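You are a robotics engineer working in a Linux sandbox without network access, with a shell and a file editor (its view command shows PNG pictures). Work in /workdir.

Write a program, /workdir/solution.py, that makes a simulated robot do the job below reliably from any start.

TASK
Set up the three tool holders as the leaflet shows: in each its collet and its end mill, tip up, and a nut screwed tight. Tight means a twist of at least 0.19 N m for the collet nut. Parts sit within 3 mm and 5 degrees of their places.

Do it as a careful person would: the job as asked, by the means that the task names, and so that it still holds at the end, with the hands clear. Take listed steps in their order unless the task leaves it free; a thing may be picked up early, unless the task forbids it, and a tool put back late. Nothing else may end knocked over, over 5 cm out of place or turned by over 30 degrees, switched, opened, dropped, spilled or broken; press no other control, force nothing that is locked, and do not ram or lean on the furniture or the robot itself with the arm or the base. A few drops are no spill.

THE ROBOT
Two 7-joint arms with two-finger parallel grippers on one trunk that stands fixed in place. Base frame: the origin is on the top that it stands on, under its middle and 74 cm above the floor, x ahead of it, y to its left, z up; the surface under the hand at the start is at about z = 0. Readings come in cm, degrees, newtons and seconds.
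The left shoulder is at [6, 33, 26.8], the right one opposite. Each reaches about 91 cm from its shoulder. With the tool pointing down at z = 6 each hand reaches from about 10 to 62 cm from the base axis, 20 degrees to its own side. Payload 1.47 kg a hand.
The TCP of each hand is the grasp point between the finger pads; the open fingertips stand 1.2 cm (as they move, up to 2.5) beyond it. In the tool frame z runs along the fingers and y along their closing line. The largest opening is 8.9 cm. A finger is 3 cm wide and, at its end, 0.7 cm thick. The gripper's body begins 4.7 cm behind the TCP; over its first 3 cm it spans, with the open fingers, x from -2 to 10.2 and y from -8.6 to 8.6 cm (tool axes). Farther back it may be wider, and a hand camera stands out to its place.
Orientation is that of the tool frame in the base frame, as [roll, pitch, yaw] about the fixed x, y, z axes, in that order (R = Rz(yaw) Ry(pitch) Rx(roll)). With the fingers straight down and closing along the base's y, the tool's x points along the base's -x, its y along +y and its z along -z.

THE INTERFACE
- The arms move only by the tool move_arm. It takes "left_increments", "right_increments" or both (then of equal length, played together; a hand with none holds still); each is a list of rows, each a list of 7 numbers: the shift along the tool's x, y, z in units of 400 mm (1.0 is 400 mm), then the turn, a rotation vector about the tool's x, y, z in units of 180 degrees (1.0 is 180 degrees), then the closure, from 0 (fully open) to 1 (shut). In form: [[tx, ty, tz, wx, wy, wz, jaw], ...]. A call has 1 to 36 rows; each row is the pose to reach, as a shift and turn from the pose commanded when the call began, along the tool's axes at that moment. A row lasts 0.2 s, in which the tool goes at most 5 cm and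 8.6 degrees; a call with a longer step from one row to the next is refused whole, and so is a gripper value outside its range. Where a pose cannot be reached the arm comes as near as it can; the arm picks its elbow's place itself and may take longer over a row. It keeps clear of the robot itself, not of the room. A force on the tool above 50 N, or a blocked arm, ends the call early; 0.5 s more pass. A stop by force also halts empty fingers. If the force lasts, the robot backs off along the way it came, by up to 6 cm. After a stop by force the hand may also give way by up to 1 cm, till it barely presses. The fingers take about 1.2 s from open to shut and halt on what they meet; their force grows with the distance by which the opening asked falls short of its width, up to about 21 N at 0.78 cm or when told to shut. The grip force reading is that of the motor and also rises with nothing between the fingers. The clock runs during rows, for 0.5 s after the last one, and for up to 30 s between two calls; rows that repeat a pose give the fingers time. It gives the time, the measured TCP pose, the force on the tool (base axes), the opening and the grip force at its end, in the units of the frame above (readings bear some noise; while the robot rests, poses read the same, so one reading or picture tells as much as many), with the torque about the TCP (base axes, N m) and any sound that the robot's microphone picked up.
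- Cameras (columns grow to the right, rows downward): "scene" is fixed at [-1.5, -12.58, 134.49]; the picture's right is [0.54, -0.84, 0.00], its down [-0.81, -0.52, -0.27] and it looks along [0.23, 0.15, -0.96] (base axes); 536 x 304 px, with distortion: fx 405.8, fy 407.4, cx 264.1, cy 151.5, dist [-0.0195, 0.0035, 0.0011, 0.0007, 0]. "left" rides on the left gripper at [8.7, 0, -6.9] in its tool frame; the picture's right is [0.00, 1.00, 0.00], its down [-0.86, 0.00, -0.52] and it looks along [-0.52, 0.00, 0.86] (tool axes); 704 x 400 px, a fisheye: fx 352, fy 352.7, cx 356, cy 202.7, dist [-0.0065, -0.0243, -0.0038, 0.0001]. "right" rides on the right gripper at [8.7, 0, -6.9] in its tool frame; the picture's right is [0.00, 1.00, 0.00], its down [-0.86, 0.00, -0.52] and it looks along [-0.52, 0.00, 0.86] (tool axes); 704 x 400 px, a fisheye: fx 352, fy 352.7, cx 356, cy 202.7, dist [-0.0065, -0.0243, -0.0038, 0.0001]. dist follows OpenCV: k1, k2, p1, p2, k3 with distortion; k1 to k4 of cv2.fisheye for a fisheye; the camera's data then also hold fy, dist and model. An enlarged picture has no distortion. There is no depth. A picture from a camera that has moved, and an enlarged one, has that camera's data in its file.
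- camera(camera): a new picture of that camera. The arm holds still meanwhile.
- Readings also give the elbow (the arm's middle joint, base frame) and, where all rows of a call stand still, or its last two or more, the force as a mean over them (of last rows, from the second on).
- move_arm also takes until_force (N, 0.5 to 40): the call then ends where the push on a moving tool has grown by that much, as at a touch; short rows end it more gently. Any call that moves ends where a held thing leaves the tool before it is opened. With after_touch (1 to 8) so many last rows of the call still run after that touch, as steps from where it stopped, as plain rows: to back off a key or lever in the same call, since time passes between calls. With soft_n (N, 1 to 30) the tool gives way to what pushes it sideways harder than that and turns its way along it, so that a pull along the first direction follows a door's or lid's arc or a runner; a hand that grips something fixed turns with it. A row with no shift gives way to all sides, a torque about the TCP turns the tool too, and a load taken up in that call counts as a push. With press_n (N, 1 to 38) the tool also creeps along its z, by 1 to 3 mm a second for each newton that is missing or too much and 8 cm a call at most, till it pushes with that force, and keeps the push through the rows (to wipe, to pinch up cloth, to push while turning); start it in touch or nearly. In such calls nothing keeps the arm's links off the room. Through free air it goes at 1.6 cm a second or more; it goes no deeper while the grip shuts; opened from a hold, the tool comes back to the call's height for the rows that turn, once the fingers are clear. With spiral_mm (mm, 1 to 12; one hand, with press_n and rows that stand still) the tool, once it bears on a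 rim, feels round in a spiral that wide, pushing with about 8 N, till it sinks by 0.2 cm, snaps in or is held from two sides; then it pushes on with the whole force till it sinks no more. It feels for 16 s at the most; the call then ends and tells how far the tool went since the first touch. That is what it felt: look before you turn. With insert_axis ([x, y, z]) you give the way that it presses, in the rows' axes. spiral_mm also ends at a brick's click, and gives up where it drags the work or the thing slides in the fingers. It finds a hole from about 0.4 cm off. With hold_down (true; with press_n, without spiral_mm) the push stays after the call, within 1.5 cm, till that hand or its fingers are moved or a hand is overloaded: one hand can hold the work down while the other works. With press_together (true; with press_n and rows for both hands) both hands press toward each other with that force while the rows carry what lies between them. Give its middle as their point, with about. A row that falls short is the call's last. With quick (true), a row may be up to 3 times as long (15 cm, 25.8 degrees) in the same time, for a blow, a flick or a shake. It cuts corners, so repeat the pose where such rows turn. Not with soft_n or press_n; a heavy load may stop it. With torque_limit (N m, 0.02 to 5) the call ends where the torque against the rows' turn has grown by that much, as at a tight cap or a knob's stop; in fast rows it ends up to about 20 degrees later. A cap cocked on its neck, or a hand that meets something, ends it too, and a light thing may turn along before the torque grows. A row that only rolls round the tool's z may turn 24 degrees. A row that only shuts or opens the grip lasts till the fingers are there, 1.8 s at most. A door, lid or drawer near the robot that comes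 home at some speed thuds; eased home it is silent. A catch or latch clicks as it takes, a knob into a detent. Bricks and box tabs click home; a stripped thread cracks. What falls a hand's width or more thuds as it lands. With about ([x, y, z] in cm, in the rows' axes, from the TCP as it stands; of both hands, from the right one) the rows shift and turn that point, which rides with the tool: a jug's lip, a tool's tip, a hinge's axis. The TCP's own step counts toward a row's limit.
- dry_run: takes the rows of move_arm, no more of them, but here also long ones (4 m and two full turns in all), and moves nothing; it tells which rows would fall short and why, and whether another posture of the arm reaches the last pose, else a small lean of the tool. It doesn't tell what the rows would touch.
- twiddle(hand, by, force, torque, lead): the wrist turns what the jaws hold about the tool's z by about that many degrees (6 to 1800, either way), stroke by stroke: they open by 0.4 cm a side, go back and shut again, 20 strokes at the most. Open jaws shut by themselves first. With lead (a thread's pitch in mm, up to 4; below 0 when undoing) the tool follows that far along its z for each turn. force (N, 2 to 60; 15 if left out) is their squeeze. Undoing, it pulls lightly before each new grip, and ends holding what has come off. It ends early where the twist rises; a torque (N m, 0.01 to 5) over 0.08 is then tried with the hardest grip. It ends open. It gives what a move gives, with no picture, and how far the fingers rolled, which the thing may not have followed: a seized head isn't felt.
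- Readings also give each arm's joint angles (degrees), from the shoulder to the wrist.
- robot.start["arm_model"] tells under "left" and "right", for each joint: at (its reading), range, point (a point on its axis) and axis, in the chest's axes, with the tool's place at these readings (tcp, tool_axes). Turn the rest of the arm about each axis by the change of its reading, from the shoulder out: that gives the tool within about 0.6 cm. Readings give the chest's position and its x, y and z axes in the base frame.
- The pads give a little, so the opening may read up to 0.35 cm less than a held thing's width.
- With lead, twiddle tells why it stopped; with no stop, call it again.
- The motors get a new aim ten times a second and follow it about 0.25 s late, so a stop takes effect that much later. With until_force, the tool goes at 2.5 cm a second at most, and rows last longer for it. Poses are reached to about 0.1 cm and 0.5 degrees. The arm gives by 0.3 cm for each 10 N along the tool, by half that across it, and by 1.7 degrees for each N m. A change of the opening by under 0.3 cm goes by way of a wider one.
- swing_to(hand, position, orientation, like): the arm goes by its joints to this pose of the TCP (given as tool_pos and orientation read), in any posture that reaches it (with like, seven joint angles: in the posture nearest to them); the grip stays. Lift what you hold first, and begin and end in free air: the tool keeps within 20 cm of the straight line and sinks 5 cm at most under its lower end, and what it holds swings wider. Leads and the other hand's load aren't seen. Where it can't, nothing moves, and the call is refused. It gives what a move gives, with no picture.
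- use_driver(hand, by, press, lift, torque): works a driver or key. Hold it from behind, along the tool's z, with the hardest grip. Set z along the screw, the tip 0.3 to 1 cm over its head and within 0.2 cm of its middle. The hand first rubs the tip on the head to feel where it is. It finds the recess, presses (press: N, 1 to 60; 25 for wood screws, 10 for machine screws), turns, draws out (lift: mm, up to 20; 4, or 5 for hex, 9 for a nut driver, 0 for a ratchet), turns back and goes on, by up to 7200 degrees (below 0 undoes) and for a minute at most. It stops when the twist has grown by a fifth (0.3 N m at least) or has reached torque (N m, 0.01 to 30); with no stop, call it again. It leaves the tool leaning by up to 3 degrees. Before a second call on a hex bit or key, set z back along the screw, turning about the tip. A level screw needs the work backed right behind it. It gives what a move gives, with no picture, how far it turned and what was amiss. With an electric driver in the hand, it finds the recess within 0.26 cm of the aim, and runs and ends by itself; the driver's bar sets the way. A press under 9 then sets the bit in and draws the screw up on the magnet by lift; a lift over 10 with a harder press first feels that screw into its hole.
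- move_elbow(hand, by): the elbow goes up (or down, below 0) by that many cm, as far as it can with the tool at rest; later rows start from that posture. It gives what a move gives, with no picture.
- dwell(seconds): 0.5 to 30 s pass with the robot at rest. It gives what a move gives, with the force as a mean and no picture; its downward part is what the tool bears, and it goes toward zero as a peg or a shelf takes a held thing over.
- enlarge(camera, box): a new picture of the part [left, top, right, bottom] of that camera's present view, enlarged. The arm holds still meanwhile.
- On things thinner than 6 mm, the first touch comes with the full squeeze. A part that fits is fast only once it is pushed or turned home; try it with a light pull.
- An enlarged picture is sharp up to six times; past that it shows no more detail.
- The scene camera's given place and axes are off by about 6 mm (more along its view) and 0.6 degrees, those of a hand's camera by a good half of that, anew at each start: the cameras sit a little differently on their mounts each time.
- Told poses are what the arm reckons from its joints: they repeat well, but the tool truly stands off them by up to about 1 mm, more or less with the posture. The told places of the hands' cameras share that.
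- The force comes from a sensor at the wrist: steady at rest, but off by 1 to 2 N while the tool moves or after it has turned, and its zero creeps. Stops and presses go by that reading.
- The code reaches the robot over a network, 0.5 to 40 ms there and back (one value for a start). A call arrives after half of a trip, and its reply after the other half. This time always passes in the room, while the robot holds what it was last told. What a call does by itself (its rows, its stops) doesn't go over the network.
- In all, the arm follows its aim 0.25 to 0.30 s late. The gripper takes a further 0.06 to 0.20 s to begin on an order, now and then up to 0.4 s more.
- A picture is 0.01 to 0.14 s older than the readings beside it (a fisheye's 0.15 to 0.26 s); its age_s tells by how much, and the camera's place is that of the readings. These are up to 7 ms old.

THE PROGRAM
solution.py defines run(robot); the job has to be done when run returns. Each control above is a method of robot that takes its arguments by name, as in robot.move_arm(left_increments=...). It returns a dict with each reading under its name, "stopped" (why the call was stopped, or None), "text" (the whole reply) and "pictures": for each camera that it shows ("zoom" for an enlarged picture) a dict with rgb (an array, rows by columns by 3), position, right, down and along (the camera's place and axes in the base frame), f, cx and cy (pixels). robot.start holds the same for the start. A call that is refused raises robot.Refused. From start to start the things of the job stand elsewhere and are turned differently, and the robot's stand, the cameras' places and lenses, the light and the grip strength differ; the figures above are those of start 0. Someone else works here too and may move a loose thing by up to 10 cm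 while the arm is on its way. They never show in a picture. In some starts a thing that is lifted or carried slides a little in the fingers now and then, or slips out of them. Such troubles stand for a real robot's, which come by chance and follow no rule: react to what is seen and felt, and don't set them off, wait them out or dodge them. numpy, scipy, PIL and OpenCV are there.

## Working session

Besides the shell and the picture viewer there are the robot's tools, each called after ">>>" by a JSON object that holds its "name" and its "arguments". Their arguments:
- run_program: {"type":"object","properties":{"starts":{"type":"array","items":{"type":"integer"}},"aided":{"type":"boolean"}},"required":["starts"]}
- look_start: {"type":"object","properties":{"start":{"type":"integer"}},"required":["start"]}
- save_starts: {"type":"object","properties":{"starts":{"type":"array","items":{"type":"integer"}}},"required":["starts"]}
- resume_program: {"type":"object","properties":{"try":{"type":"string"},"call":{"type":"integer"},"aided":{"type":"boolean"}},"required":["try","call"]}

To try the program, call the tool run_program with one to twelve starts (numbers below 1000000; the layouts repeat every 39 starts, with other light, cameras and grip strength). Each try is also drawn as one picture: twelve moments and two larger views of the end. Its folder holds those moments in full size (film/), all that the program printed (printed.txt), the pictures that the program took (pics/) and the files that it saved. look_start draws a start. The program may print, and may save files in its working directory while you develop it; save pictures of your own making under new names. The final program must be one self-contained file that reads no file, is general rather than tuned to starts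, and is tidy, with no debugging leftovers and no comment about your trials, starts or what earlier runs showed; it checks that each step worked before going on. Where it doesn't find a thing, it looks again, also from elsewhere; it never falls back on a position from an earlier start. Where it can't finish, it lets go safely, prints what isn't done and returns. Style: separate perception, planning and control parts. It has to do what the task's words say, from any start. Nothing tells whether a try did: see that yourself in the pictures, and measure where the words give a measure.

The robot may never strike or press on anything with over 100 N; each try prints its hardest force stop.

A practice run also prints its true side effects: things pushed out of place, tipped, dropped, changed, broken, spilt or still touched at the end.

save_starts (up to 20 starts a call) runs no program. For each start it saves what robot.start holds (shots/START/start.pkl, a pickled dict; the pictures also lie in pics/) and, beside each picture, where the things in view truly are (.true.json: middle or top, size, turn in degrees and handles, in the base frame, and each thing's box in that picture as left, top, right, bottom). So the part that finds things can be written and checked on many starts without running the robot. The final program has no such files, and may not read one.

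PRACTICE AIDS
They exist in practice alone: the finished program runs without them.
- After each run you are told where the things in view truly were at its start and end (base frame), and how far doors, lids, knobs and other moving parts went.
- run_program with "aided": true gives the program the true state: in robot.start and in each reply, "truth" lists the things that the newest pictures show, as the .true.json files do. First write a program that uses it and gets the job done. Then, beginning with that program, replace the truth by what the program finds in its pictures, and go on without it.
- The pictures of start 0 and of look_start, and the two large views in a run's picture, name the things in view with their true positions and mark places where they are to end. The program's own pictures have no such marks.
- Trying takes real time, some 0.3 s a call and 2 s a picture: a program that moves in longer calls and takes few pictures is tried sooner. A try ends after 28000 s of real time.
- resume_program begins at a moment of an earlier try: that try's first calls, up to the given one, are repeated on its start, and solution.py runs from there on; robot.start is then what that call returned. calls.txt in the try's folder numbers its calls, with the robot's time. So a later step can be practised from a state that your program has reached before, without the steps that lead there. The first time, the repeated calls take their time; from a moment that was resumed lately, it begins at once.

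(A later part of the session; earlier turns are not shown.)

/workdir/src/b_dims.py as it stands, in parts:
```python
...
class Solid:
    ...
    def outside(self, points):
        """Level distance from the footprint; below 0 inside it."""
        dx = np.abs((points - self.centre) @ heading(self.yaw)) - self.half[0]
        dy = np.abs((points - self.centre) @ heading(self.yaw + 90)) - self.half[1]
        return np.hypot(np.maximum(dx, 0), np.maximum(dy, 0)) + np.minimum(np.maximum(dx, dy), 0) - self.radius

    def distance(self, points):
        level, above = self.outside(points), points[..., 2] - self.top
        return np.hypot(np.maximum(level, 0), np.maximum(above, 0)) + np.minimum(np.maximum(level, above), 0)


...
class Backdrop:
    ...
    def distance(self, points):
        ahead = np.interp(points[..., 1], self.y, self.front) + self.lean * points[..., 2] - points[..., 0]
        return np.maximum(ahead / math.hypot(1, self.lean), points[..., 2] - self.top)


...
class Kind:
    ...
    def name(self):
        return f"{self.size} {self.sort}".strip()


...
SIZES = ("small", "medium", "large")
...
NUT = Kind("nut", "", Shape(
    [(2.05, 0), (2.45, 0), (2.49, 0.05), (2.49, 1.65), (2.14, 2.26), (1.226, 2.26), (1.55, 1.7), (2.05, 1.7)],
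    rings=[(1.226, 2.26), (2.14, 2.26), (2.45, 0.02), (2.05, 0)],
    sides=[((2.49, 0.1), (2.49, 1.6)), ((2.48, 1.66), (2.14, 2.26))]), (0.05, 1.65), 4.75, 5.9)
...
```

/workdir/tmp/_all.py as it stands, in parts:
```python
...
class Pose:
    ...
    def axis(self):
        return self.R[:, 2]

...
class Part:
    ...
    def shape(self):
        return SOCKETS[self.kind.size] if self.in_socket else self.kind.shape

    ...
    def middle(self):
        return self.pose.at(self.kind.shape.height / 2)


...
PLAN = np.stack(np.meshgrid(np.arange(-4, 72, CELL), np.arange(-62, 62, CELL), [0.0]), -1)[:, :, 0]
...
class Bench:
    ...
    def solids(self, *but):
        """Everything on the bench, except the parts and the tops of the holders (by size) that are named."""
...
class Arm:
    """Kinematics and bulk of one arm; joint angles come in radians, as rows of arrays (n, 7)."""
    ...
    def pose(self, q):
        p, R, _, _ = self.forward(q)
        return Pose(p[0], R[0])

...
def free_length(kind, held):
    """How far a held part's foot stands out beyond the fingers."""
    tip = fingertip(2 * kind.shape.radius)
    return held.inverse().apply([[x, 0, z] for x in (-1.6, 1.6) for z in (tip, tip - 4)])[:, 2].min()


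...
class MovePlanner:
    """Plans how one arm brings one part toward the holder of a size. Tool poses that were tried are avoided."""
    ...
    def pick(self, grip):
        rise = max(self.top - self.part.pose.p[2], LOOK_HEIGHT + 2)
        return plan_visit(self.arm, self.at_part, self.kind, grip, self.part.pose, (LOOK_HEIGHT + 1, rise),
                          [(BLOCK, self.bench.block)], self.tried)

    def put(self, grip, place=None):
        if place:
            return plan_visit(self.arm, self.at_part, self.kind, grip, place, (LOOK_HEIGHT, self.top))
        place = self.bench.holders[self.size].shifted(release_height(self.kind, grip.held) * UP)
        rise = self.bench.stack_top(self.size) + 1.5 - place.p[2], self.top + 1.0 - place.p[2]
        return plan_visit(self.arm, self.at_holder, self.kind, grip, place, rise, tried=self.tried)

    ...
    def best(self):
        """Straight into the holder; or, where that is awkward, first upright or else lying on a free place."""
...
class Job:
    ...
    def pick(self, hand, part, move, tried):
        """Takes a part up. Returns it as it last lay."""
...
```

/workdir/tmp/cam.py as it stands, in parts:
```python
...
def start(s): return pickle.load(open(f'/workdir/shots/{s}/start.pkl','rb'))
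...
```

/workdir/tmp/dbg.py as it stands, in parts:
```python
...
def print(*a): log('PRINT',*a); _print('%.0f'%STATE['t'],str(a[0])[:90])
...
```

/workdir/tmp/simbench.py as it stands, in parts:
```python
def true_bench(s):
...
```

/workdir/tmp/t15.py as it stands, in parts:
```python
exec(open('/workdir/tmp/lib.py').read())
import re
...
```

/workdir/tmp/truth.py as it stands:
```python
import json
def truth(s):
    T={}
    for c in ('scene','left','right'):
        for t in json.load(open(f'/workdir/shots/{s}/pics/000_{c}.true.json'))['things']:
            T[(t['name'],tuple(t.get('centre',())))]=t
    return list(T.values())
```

```bash
cd /workdir && wc -l runs/015_start*/log.txt && grep -n "fit nut\|tighten" runs/015_start1/log.txt; tail -n 75 runs/015_start1/log.txt | cut -c1-260 | head -60
```

```text
  227 runs/015_start1/log.txt
  237 runs/015_start38/log.txt
  464 total
110: 300.2 fit nut small
125: 340.0 tighten small
134: 476.0 fit nut medium
149: 513.5 tighten medium
158: 644.7 fit nut large
 572.1     twiddle left [25.01, 13.28, 15.45] F [0.1, 0.0, -0.4] w 7.41 None ['fingers rolled: 360.0', 'strokes: 3']
 602.9     twiddle left [24.99, 13.26, 15.25] F [0.0, 0.0, 0.6] w 7.41 None ['fingers rolled: 360.0', 'strokes: 3']
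 641.2     twiddle left [25.0, 13.27, 15.2] F [0.2, 0.2, -0.8] w 7.43 the twist at the wrist rose to the torque asked for ['fingers rolled: 316.0', 'strokes: 4']
 644.7    holder v109 [25.06 13.26  7.36] moved [ 0.03  0.01 -0.  ] m0.81
 644.7    locate_fitted v109 0.0s nut [ 0.01 -0.    4.77] t0.7 m0.79 | true collet nut d=[ 0.06 -0.03 -0.03] t0
 644.7 fit nut large
 644.7    plan v109 1.2s left nut [20.9  22.81  1.77] t11.6 m0.86 | true collet nut d=[ 0.2  -0.19  0.17] t11  gt45 fr0.4 o6.6 c3.2+1.7+1.0 q[  5. -44.  -4. 152.  22.  97.  34.] q[ 29.  10.  -2. 105.  29. 100.  38.]
 653.3    locate_loose v110 0.1s nut [19.4  22.49  1.47] t11.6 m0.00 | true collet nut d=[-1.3  -0.51 -0.13] t11
 653.3 PRINT nut: the nut is not where it was
 653.3 recover left w6.55
 657.8    recognise v113 1.3s nut [ 4.25 -0.22  2.19] t36.6 m0.29 | true small collet d=[-12.15  -4.42 -10.21] t0 so0.42 spot[ 5.5  -1.25  2.  ]
 661.7    recognise v115 0.1s nut [20.88 22.84  1.74] t11.6 m0.84 | true collet nut d=[ 0.18 -0.16  0.14] t11 so0.96 spot[21.25 22.75  2.  ]
 661.7    recognise v116 1.2s nut [22.6  29.13  3.19] t88.2 m0.26 | true collet nut d=[1.9  6.13 1.59] t11 so0.30 spot[23.5 28.   2. ]
 661.7    plan v116 4.8s left nut [20.88 22.84  1.74] t11.6 m0.84 | true collet nut d=[ 0.18 -0.16  0.14] t11  gt45 fr0.4 o6.6 c3.2+1.7+1.0 q[  5. -44.  -4. 153.  22.  97.  34.] q[ 29.  10.  -2. 105.  29. 100.  38.]
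 669.1    locate_loose v117 0.1s nut [19.38 22.52  1.44] t11.6 m0.00 | true collet nut d=[-1.32 -0.48 -0.16] t11
 669.1 PRINT nut: the nut is not where it was
 669.1 recover left w6.55
 673.7    recognise v120 1.3s nut [ 4.27 -0.57  2.17] t35.5 m0.27 | true small collet d=[-12.13  -4.77 -10.23] t0 so0.49 spot[ 5.5 -1.5  2. ]
 677.7    recognise v122 0.1s nut [20.89 22.82  1.76] t11.6 m0.86 | true collet nut d=[ 0.19 -0.18  0.16] t11 so0.96 spot[21.25 22.5   2.  ]
 677.7    recognise v123 1.4s nut [22.64 26.18  3.19] t89.1 m0.27 | true collet nut d=[1.94 3.18 1.59] t11 so0.31 spot[23.5 29.   2. ]
 677.7    plan v123 5.0s left nut [20.89 22.82  1.76] t11.6 m0.86 | true collet nut d=[ 0.19 -0.18  0.16] t11  gt45 fr0.4 o6.6 c3.2+1.7+1.0 q[  5. -44.  -4. 153.  22.  97.  34.] q[ 29.  10.  -2. 105.  29. 100.  38.]
 685.3    locate_loose v124 0.1s nut [19.39 22.5   1.46] t11.6 m0.00 | true collet nut d=[-1.31 -0.5  -0.14] t11
 685.3 PRINT nut: the nut is not where it was
 685.3 recover left w6.55
 689.9    recognise v127 1.4s nut [ 4.3  -0.51  2.2 ] t36.2 m0.27 | true small collet d=[-12.1   -4.71 -10.2 ] t0 so0.46 spot[ 5.5  -1.75  2.  ]
 693.9    recognise v129 0.1s nut [20.89 22.81  1.78] t11.6 m0.86 | true collet nut d=[ 0.19 -0.19  0.18] t11 so0.96 spot[21.25 22.75  2.  ]
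 693.9    recognise v130 1.4s nut [22.63 28.54  3.24] t88.2 m0.27 | true collet nut d=[1.93 5.54 1.64] t11 so0.34 spot[23.5 28.   2. ]
 693.9    plan v130 5.3s left nut [20.89 22.81  1.78] t11.6 m0.86 | true collet nut d=[ 0.19 -0.19  0.18] t11  gt45 fr0.4 o6.6 c3.2+1.7+1.0 q[  5. -44.  -4. 152.  22.  97.  33.] q[ 29.  10.  -2. 105.  29. 100.  38.]
 701.7    locate_loose v131 0.1s nut [19.39 22.49  1.48] t11.6 m-0.01 | true collet nut d=[-1.31 -0.51 -0.12] t11
 701.7 PRINT nut: the nut is not where it was
 701.7 recover left w6.55
 706.2    recognise v134 1.4s nut [ 4.34 -0.44  2.24] t36.2 m0.27 | true small collet d=[-12.06  -4.64 -10.16] t0 so0.47 spot[ 5.5  -1.75  2.  ]
 710.2    recognise v136 0.1s nut [20.87 22.85  1.73] t11.6 m0.86 | true collet nut d=[ 0.17 -0.15  0.13] t11 so0.94 spot[21.25 22.75  2.  ]
 710.2    recognise v137 1.3s nut [22.61 29.14  3.19] t88.3 m0.25 | true collet nut d=[1.91 6.14 1.59] t11 so0.31 spot[23.5 28.   2. ]
 710.2    plan v137 5.0s left nut [20.87 22.85  1.73] t11.6 m0.86 | true collet nut d=[ 0.17 -0.15  0.13] t11  gt45 fr0.4 o6.6 c3.2+1.7+1.0 q[  5. -44.  -4. 152.  22.  97.  33.] q[ 29.  10.  -2. 105.  29. 100.  38.]
 717.7    locate_loose v138 0.1s nut [19.37 22.53  1.43] t11.6 m-0.00 | true collet nut d=[-1.33 -0.47 -0.17] t11
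 717.7 PRINT nut: the nut is not where it was
 717.7 recover left w6.55
 724.7    recognise v142 0.1s nut [20.9  22.81  1.8 ] t11.6 m0.85 | true collet nut d=[ 0.2  -0.19  0.2 ] t11 so0.93 spot[21.25 22.75  2.  ]
 724.7    recognise v143 1.5s nut [22.56 26.4   3.21] t90.5 m0.24 | true collet nut d=[1.86 3.4  1.61] t11 so0.29 spot[23.5  27.75  2.  ]
 724.7    plan v143 3.8s left nut [20.9  22.81  1.8 ] t11.6 m0.85 | true collet nut d=[ 0.2  -0.19  0.2 ] t11  gt45 fr0.4 o6.6 c3.2+1.7+1.0 q[  5. -44.  -4. 152.  22.  97.  33.] q[ 29.  10.  -2. 105.  29. 100.  38.]
 732.6    locate_loose v144 0.1s nut [19.4  22.49  1.5 ] t11.6 m0.01 | true collet nut d=[-1.3  -0.51 -0.1 ] t11
 732.6 PRINT nut: the nut is not where it was
 732.6 recover left w6.55
 737.0    recognise v147 1.5s nut [ 4.32 -0.33  2.24] t36.7 m0.28 | true small collet d=[-12.08  -4.53 -10.16] t0 so0.47 spot[ 5.75 -1.    2.  ]
 741.1    recognise v149 0.1s nut [20.91 22.82  1.8 ] t11.6 m0.85 | true collet nut d=[ 0.21 -0.18  0.2 ] t11 so0.93 spot[21.25 22.75  2.  ]
 741.1    recognise v150 1.4s nut [22.52 30.7   3.25] t88.6 m0.28 | true collet nut d=[1.82 7.7  1.65] t11 so0.34 spot[23.5  29.75  2.  ]
 741.1    plan v150 5.4s left nut [20.91 22.82  1.8 ] t11.6 m0.85 | true collet nut d=[ 0.21 -0.18  0.2 ] t11  gt45 fr0.4 o6.6 c3.2+1.7+1.0 q[  5. -44.  -4. 153.  22.  97.  34.] q[ 29.  10.  -2. 105.  29. 100.  38.]
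 748.9    locate_loose v151 0.1s nut [19.41 22.5   1.5 ] t11.6 m-0.01 | true collet nut d=[-1.29 -0.5  -0.1 ] t11
 748.9 PRINT nut: the nut is not where it was
 748.9 recover left w6.55
 753.4    recognise v154 1.1s nut [33.8   1.02  1.73] t14.8 m0.46 | true large collet d=[  0.4   -3.08 -10.67] t0 so0.24 spot[33.25 -1.    2.  ]
 757.1    recognise v156 0.1s nut [20.9  22.8   1.78] t11.6 m0.84 | true collet nut d=[ 0.2  -0.2   0.18] t11 so0.95 spot[21.25 22.75  2.  ]
 757.1    recognise v157 1.5s nut [22.55 30.77  3.3 ] t88.4 m0.30 | true collet nut d=[1.85 7.77 1.7 ] t11 so0.33 spot[23.5 29.5  2. ]
 757.1    plan v157 4.9s left nut [20.9  22.8   1.78] t11.6 m0.84 | true collet nut d=[ 0.2  -0.2   0.18] t11  gt45 fr0.4 o6.6 c3.2+1.7+1.0 q[  5. -44.  -4. 153.  22.  97.  34.] q[ 29.  10.  -2. 105.  29. 100.  38.]
 764.9    locate_loose v158 0.1s nut [19.4  22.48  1.48] t11.6 m0.01 | true collet nut d=[-1.3  -0.52 -0.12] t11
 764.9 PRINT nut: the nut is not where it was
 764.9 recover left w6.55
 769.4    recognise v161 1.5s nut [ 4.37 -0.52  2.28] t36.1 m0.27 | true small collet d=[-12.03  -4.72 -10.12] t0 so0.47 spot[ 5.5 -1.5  2. ]
 773.5    recognise v163 0.1s nut [20.89 22.85  1.74] t11.6 m0.85 | true collet nut d=[ 0.19 -0.15  0.14] t11 so0.97 spot[21.25 22.75  2.  ]
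```

```bash
cd /workdir && grep -n "fit nut\|tighten\|PRINT" runs/015_start38/log.txt | cut -c1-160; ls runs/015_start38 | grep -v '^v' 
```

```text
62: 220.9 PRINT medium collet: the fingers stand at 0.0 cm
132: 381.0 fit nut small
147: 415.0 tighten small
156: 549.7 fit nut medium
171: 592.2 tighten medium
181: 744.9 fit nut large
184: 752.8 PRINT nut: the nut is not where it was
189: 764.3 PRINT nut: the nut is not where it was
194: 775.8 PRINT nut: the nut is not where it was
200: 789.1 PRINT nut: the nut is not where it was
205: 800.5 PRINT nut: the nut is not where it was
210: 813.9 PRINT nut: the nut is not where it was
215: 825.9 PRINT nut: the nut is not where it was
220: 837.8 PRINT nut: the nut is not where it was
225: 850.2 PRINT nut: the nut is not where it was
233: 873.8 PRINT nut: it has slipped out of the fingers
235: 878.6 PRINT Giving up: the nut does not go into its holder
236: 882.0 PRINT Not done: the nut is not in the large holder; the nut of the large holder is not tight
calls.txt
film
film.png
log.txt
pics
printed.txt
solution.py
```

```bash
cd /workdir && sed -n '181,237p' runs/015_start38/log.txt | cut -c1-250 | sed -n '1,8p;44,57p'; cat tmp/mont.py; cat > tmp/v.py <<'E'
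import sys
exec(open('/workdir/tmp/lib.py').read())
d=sys.argv[1]; ims=[]
for n in sys.argv[2:]:
    im=cv2.imread(f'{d}/v{int(n):03d}.jpg'); im=cv2.rotate(im,cv2.ROTATE_180)
    s=430/max(im.shape[:2]); im=cv2.resize(im,None,fx=s,fy=s,interpolation=cv2.INTER_AREA)
    c=np.zeros((430,430,3),np.uint8); c[:im.shape[0],:im.shape[1]]=im
    cv2.putText(c,n,(5,20),0,0.7,(0,0,255),2); ims.append(c)
while len(ims)%3 and len(ims)>3: ims.append(np.zeros_like(ims[0]))
cv2.imwrite('/workdir/tmp/o.png',np.vstack([np.hstack(ims[i:i+3]) for i in range(0,len(ims),3)]))
E
python tmp/v.py runs/015_start1 110 111 112 114 115 116
```

```text
 744.9 fit nut large
 744.9    plan v121 0.8s left nut [16.55 26.42  1.31] t0.3 m0.84 | true collet nut d=[ 0.15 -0.08  0.21] t0  gt30 fr0.4 o6.6 c2.6+1.1+1.0 q[ 38. -45.   1. 150.  -3. 105.  -8.] q[59. 18.  0. 92. 29. 80. 67.]
 752.8    locate_loose v122 0.1s nut [15.09 26.18  1.13] t0.0 m0.04 | true collet nut d=[-1.31 -0.32  0.03] t0
 752.8 PRINT nut: the nut is not where it was
 752.8 recover left w6.55
 759.2    recognise v126 0.1s nut [16.54 26.43  1.28] t0.3 m0.86 | true collet nut d=[ 0.14 -0.07  0.18] t0 so0.80 spot[17.25 25.5   2.  ]
 759.2    plan v126 1.7s left nut [16.54 26.43  1.28] t0.3 m0.86 | true collet nut d=[ 0.14 -0.07  0.18] t0  gt30 fr0.4 o6.6 c2.6+1.1+1.0 q[ 37. -45.   1. 150.  -3. 105.  -6.] q[59. 18.  0. 92. 29. 80. 67.]
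 764.3    locate_loose v127 0.1s nut [15.02 25.99  1.13] t0.0 m-0.01 | true collet nut d=[-1.38 -0.51  0.03] t0
 850.2    locate_loose v163 0.1s nut [15.2  26.11  1.13] t0.0 m-0.00 | true collet nut d=[-1.2  -0.39  0.03] t0
 850.2 PRINT nut: the nut is not where it was
 850.2 recover left w6.55
 856.9    recognise v167 0.2s nut [16.52 26.44  1.28] t0.3 m0.87 | true collet nut d=[ 0.12 -0.06  0.18] t0 so0.85 spot[17.25 25.5   2.  ]
 856.9    plan v167 2.3s left nut [16.52 26.44  1.28] t0.3 m0.87 | true collet nut d=[ 0.12 -0.06  0.18] t0  gt30 fr0.4 o6.6 c2.6+1.1+1.0 q[ 35. -45.   0. 150.  -2. 105.  -5.] q[59. 18.  0. 92. 29. 80. 67.]
 862.5    locate_loose v168 0.2s nut [16.36 26.37  1.13] t0.0 m0.80 | true collet nut d=[-0.04 -0.13  0.03] t0
 865.8    locate_loose v170 0.2s nut [16.45 26.4   1.14] t0.0 m0.85 | true collet nut d=[ 0.05 -0.1   0.04] t0
 872.8 TRUTH collet nut now [16.8 26.8  1.1] t 0 before [array([23.3, -1.5, 13.4]), array([ 32.5, -10. ,  13.9]), array([ 32.5, -10. ,  13.4])]
 873.8     move_arm left [16.48, 26.38, 8.06] F [-0.1, 0.3, 0.0] w 0.0 stopped in row 3 (left hand): the held thing left the tool; the commanded pose is now the measured one []
 873.8 PRINT nut: it has slipped out of the fingers
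 873.8 recover left w0.00
 878.6 PRINT Giving up: the nut does not go into its holder
 882.0 PRINT Not done: the nut is not in the large holder; the nut of the large holder is not tight
 882.0 end
import cv2,numpy as np,sys
def mont(files,cols,out,scale=1.0,labels=None):
    ims=[cv2.imread(f) if isinstance(f,str) else f for f in files]
    h=max(i.shape[0] for i in ims); w=max(i.shape[1] for i in ims)
    rows=(len(ims)+cols-1)//cols
    M=np.zeros((rows*h,cols*w,3),np.uint8)
    for k,i in enumerate(ims):
        i=i.copy()
        if labels: cv2.putText(i,str(labels[k]),(4,16),0,0.55,(0,255,255),2)
        M[k//cols*h:k//cols*h+i.shape[0],k%cols*w:k%cols*w+i.shape[1]]=i
    if scale!=1: M=cv2.resize(M,None,fx=scale,fy=scale,interpolation=cv2.INTER_AREA if scale<1 else cv2.INTER_CUBIC)
    cv2.imwrite(out,M)
```

View /workdir/tmp/o.png

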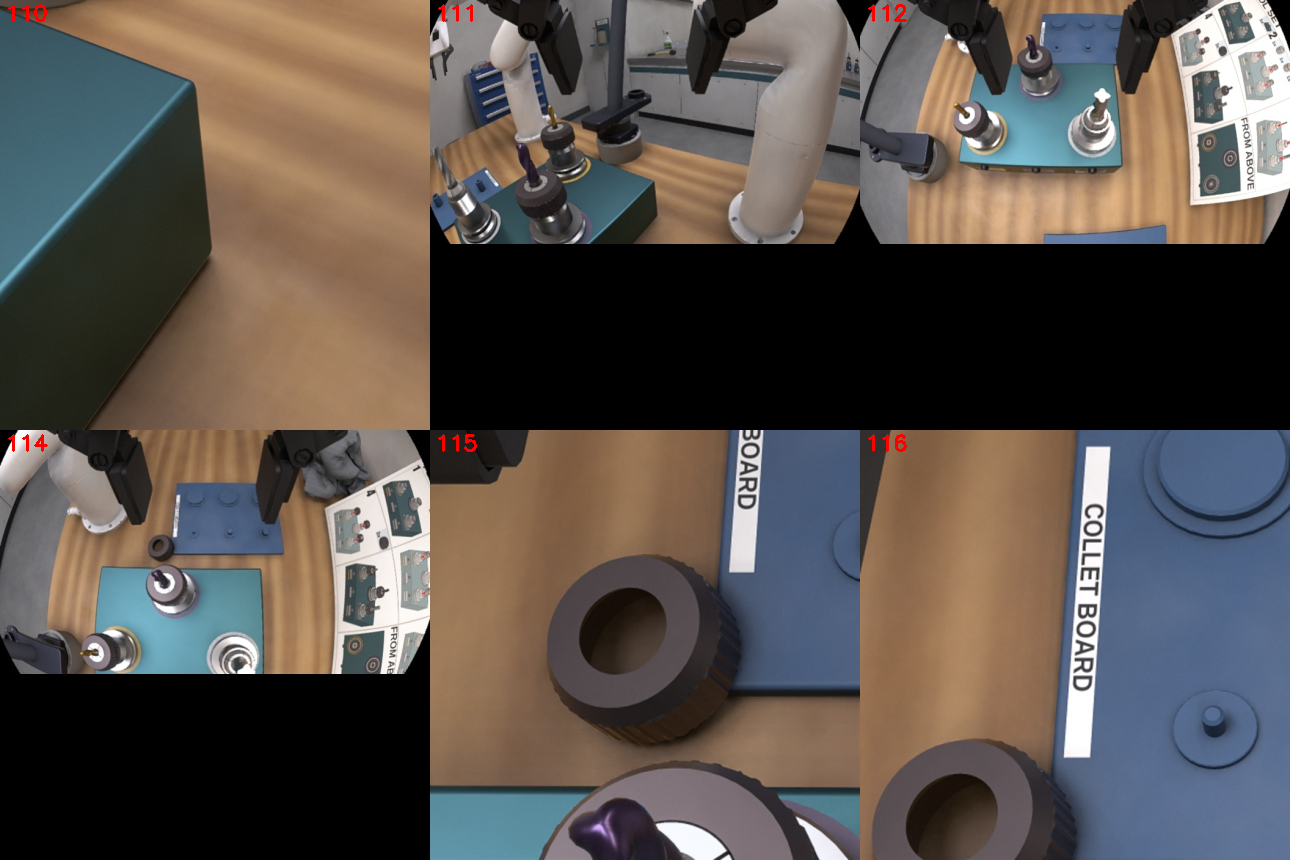

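```bash
cd /workdir && tail -n 22 runs/015_start38/calls.txt | cut -c1-220; python tmp/v.py runs/015_start38 168 169 170 171; cat tmp/simbench.py tmp/t12.py
```

```text
499 854.1 s camera
500 855.8 s swing_to
501 856.9 s dwell
502 856.9 s camera
503 857.3 s enlarge
504 860.6 s swing_to
505 861.4 s move_arm
506 862.5 s dwell
507 862.5 s enlarge
508 862.7 s camera
509 865.8 s move_arm
510 865.9 s enlarge
511 866.8 s move_arm
512 869.1 s move_arm
513 871.0 s move_arm
514 872.8 s move_arm
515 873.8 s move_arm
516 875.5 s move_arm
517 877.5 s move_arm
518 878.6 s dwell
519 878.6 s camera
520 882.0 s swing_to
def true_bench(s):
    T=truth(s); N={t['name']:t for t in T}
    B=Bench([np.array([6,33.,0]),np.array([6,-33.,0])]); b=N['setting block']
    B.block=Pose.level([*b['centre'][:2],7.4],b['yaw'])*Pose(np.array([0,.55,0]))
    B.holders={k:Pose(B.block.apply(p)) for k,p in zip(('large','small','medium'),HOLDER_SITES)}
    for n,a in(('collet board','collet_board'),('end mill board','mill_board')):
        if n in N: setattr(B,a,Pose.level([*N[n]['centre'][:2],.8],N[n]['yaw']+90))
    if 'leaflet' in N:
        l=N['leaflet']; a=heading(l['yaw']+90); c=np.array(l['centre'])-a*9.65; y=np.arange(-62,62.)
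        f=c[0]-(y-c[1])*a[1]/a[0]; f=np.where(abs(y-c[1])<23,f,c[0]-1); B.backdrop=Backdrop(y,f)
    else: B.backdrop=Backdrop((-80,80),(52,52))
    for t in T:
        n=t['name']; k=NUT if n=='collet nut' else COLLETS.get(n[:-7]) if n.endswith('collet') else MILLS.get(n[:-9]) if n.endswith('end mill') else None
        if k:
            c=np.array(t['centre']); tl=math.radians(t['tilt']); d=heading(t['yaw']-90)
            if 3<t['tilt']<60 and B.collet_board: 
                loc=B.collet_board.inverse().apply(c); e=np.abs(loc[:2])-COLLET_BOARD_HALF; i=e.argmax(); d=B.collet_board.R[:,i]*np.sign(loc[i])
            ax=d*math.sin(tl)+UP*math.cos(tl); p=Pose.along(c-ax*k.shape.height/2,ax)
            lo=p.p[2]+k.shape.span(ax)[0]
            if lo<.15: p=p.shifted(-lo*UP)
            B.parts.append(Part(k,p,1,k.sort=='end mill'))
    return B
exec(open('/workdir/tmp/lib.py').read()); exec(open('/workdir/tmp/simbench.py').read())
import time
st=start(0); A={k:Arm(st,k) for k in('left','right')}
for s in map(int,sys.argv[1:]):
    B=true_bench(s); t0=time.time(); out=[]
    B.bare=(B.backdrop.distance(PLAN)>0)&(PLAN[...,0]>0)&(np.abs(PLAN[...,1])<55)
    for so in B.solids(): B.bare&=so.outside(PLAN)>0
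    for part in sorted(B.parts,key=lambda p:['collet','end mill','nut'].index(p.kind.sort)):
        k=part.kind; size=k.size or [z for z in SIZES if NUT not in B.fitted[z]][0]
        arm=A['right' if k.sort=='end mill' else 'left']
        for step in range(3):
            m=MovePlanner(B,arm,[],part,size,[]).best(); B.parts.remove(part)
            if m is None: out.append(f'{k.name} NONE {part.middle}'); break
            g=m.grip
            if m.cost>4.7 or m.place or step: out.append(f"{k.name[:8]} r{np.linalg.norm((part.middle-arm.shoulder)[:2]):.0f} t{part.pose.tilt:.0f} {'->%.0f'%m.place.tilt if m.place else ''} gt{math.degrees(math.asin(-g.held.axis[0])):.0f} fr{free_length(k,g.held):.1f} o{g.opening-2*k.shape.radius:.1f} c{g.cost:.1f}+{m.pick.cost:.1f}+{m.put.cost:.1f}")
            if not m.place: break
            part=Part(k,m.place,1); B.parts.append(part)
        B.fitted[size].append(k)
    print(s,'%.0fs'%(time.time()-t0),' | '.join(out),flush=True)
```

View /workdir/tmp/o.png

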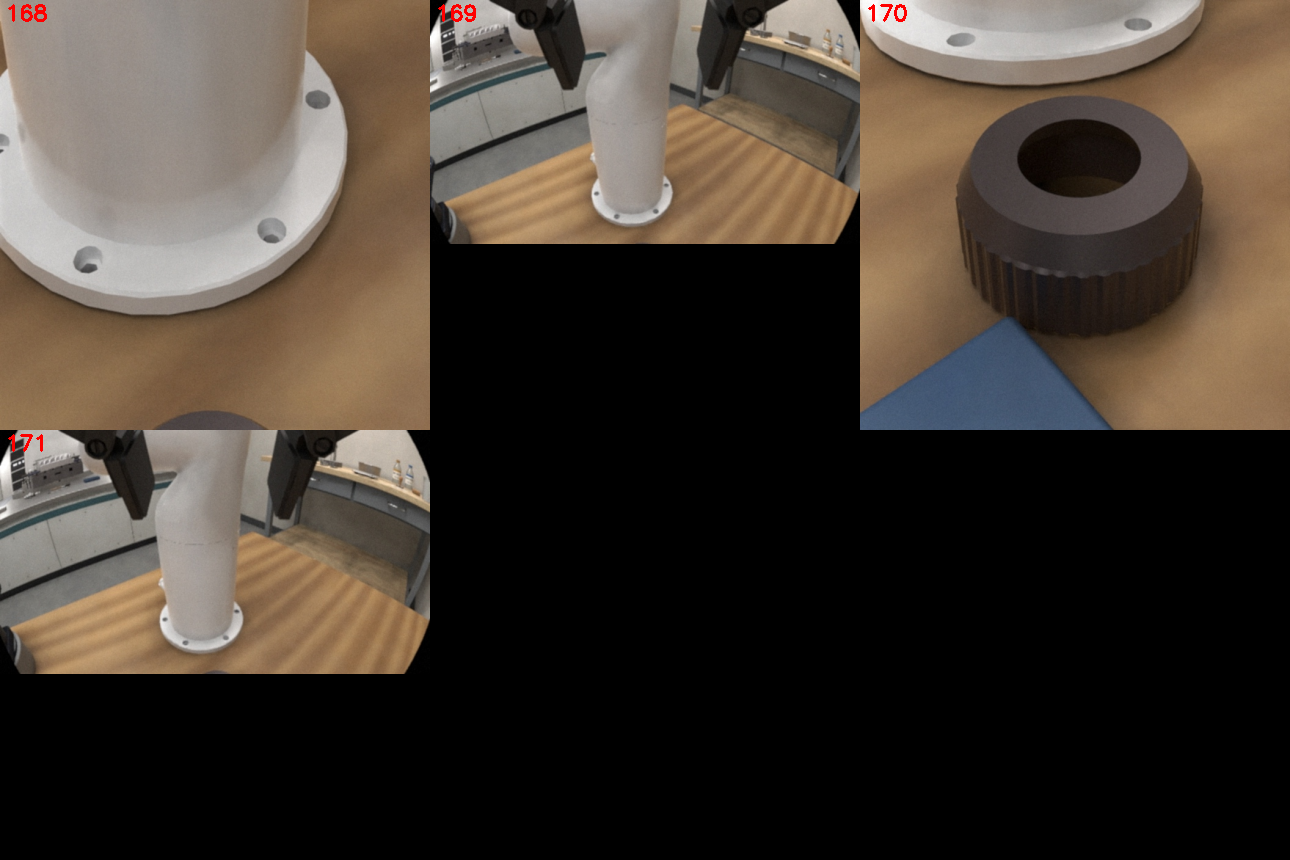

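```bash
cd /workdir && ls shots | tr '\n' ' '; cat > tmp/t13.py <<'E'
exec(open('/workdir/tmp/lib.py').read()); exec(open('/workdir/tmp/simbench.py').read())
import time
st=start(0); A={k:Arm(st,k) for k in('left','right')}
def S(m,k):
    if not m: return 'NONE'
    g=m.grip
    return f"{'->%.0f '%m.place.tilt if m.place else ''}gt{math.degrees(math.asin(-g.held.axis[0])):.0f} fr{free_length(k,g.held):.1f} o{g.opening-2*k.shape.radius:.1f} c{g.cost:.1f}+{m.pick.cost:.1f}+{m.put.cost:.1f}"
for s in map(int,sys.argv[1:]):
    B=true_bench(s); t0=time.time(); out=[]
    B.bare=(B.backdrop.distance(PLAN)>0)&(PLAN[...,0]>0)&(np.abs(PLAN[...,1])<55)
    for so in B.solids(): B.bare&=so.outside(PLAN)>0
    for part in sorted(B.parts,key=lambda p:['collet','end mill','nut'].index(p.kind.sort)):
        k=part.kind; size=k.size or [z for z in SIZES if NUT not in B.fitted[z]][0]
        arms=sorted(A.values(),key=lambda a:np.linalg.norm(a.shoulder-part.middle))
        m=MovePlanner(B,arms[0],[],part,size,[]).best()
        if not m or m.cost>4.7 or m.place:
            m2=MovePlanner(B,arms[1],[],part,size,[]).best()
            out.append(f"{k.name[:8]} ({part.middle[0]:.0f},{part.middle[1]:.0f}) t{part.pose.tilt:.0f} near: {S(m,k)} far: {S(m2,k)}")
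        B.parts.remove(part); B.fitted[size].append(k)
    if out: print(s,'%.0fs'%(time.time()-t0),' | '.join(out),flush=True)
E
(OMP_NUM_THREADS=1 python tmp/t13.py $(seq 0 19) > tmp/a.txt &  OMP_NUM_THREADS=1 python tmp/t13.py $(seq 20 38) > tmp/b.txt; wait); cat tmp/a.txt tmp/b.txt
```

```text
0 1 10 11 12 13 14 15 16 17 18 19 2 20 21 22 23 24 25 26 27 28 29 3 30 31 32 33 34 35 36 37 38 39 4 5 6 7 8 9 1 5s nut (21,23) t11 near: gt45 fr0.4 o1.6 c3.2+1.7+1.0 far: gt-0 fr0.8 o1.6 c0.7+1.7+0.7
7 5s nut (25,32) t0 near: gt20 fr0.4 o1.6 c2.4+1.6+0.7 far: gt-0 fr0.8 o1.6 c0.5+1.4+0.6
9 11s large co (34,19) t90 near: ->0 gt45 fr1.0 o1.6 c2.7+2.1+1.0 far: ->0 gt-60 fr0.5 o1.6 c3.5+2.3+2.1
12 6s medium c (49,24) t90 near: ->90 gt75 fr0.5 o0.8 c2.4+2.0+0.9 far: ->90 gt75 fr0.5 o1.6 c1.6+3.0+1.0
13 14s medium c (49,17) t90 near: ->0 gt-60 fr1.0 o1.6 c3.3+2.9+1.8 far: ->0 gt-60 fr1.0 o1.6 c2.8+1.7+2.6
18 6s nut (16,23) t11 near: gt30 fr0.4 o1.6 c2.3+2.6+0.7 far: gt-0 fr0.8 o1.6 c0.7+1.4+0.7
19 9s medium c (38,8) t90 near: ->90 gt-90 fr0.5 o1.6 c0.8+2.4+1.2 far: ->90 gt-90 fr0.5 o1.6 c0.8+2.7+0.9
20 9s large co (35,42) t90 near: ->0 gt45 fr1.0 o1.6 c2.7+1.6+1.0 far: NONE
22 6s nut (16,30) t12 near: gt45 fr0.4 o1.6 c3.2+1.6+1.1 far: gt-0 fr0.8 o1.6 c0.8+1.6+0.7
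24 5s nut (17,33) t0 near: gt30 fr0.4 o1.6 c2.6+1.3+0.8 far: gt-0 fr0.8 o1.6 c0.5+1.2+0.7
26 8s nut (19,36) t12 near: gt30 fr0.4 o1.6 c2.3+1.8+0.8 far: gt-20 fr0.4 o1.6 c2.1+1.5+0.9
30 9s nut (13,22) t0 near: gt30 fr0.4 o1.6 c2.6+1.2+0.9 far: gt-0 fr0.8 o1.6 c0.5+0.9+0.8
33 4s nut (16,26) t12 near: gt45 fr0.4 o1.6 c3.2+1.4+1.0 far: gt-0 fr0.8 o1.6 c0.8+1.5+0.7
34 20s medium c (28,33) t90 near: ->0 gt45 fr1.0 o1.6 c2.7+2.4+0.9 far: ->90 gt-90 fr1.0 o1.6 c0.1+2.0+0.9 | large co (34,34) t90 near: ->0 gt-60 fr1.0 o1.6 c2.8+1.3+1.7 far: ->0 gt-60 fr1.0 o1.6 c2.8+1.7+2.4
37 6s nut (17,19) t16 near: gt30 fr0.4 o1.6 c2.2+1.9+0.8 far: gt-0 fr0.8 o1.6 c0.9+1.5+0.6
38 20s small co (14,12) t90 near: ->0 gt45 fr1.0 o1.6 c2.7+2.2+0.9 far: ->0 gt-60 fr1.0 o1.6 c2.8+2.4+2.0 | medium c (31,5) t46 near: ->0 gt45 fr1.0 o1.6 c2.1+1.3+1.4 far: ->0 gt45 fr1.0 o1.6 c1.4+1.4+1.7 | nut (16,26) t0 near: gt30 fr0.4 o1.6 c2.6+1.2+0.9 far: gt-0 fr0.8 o1.6 c0.5+0.9+0.7
```

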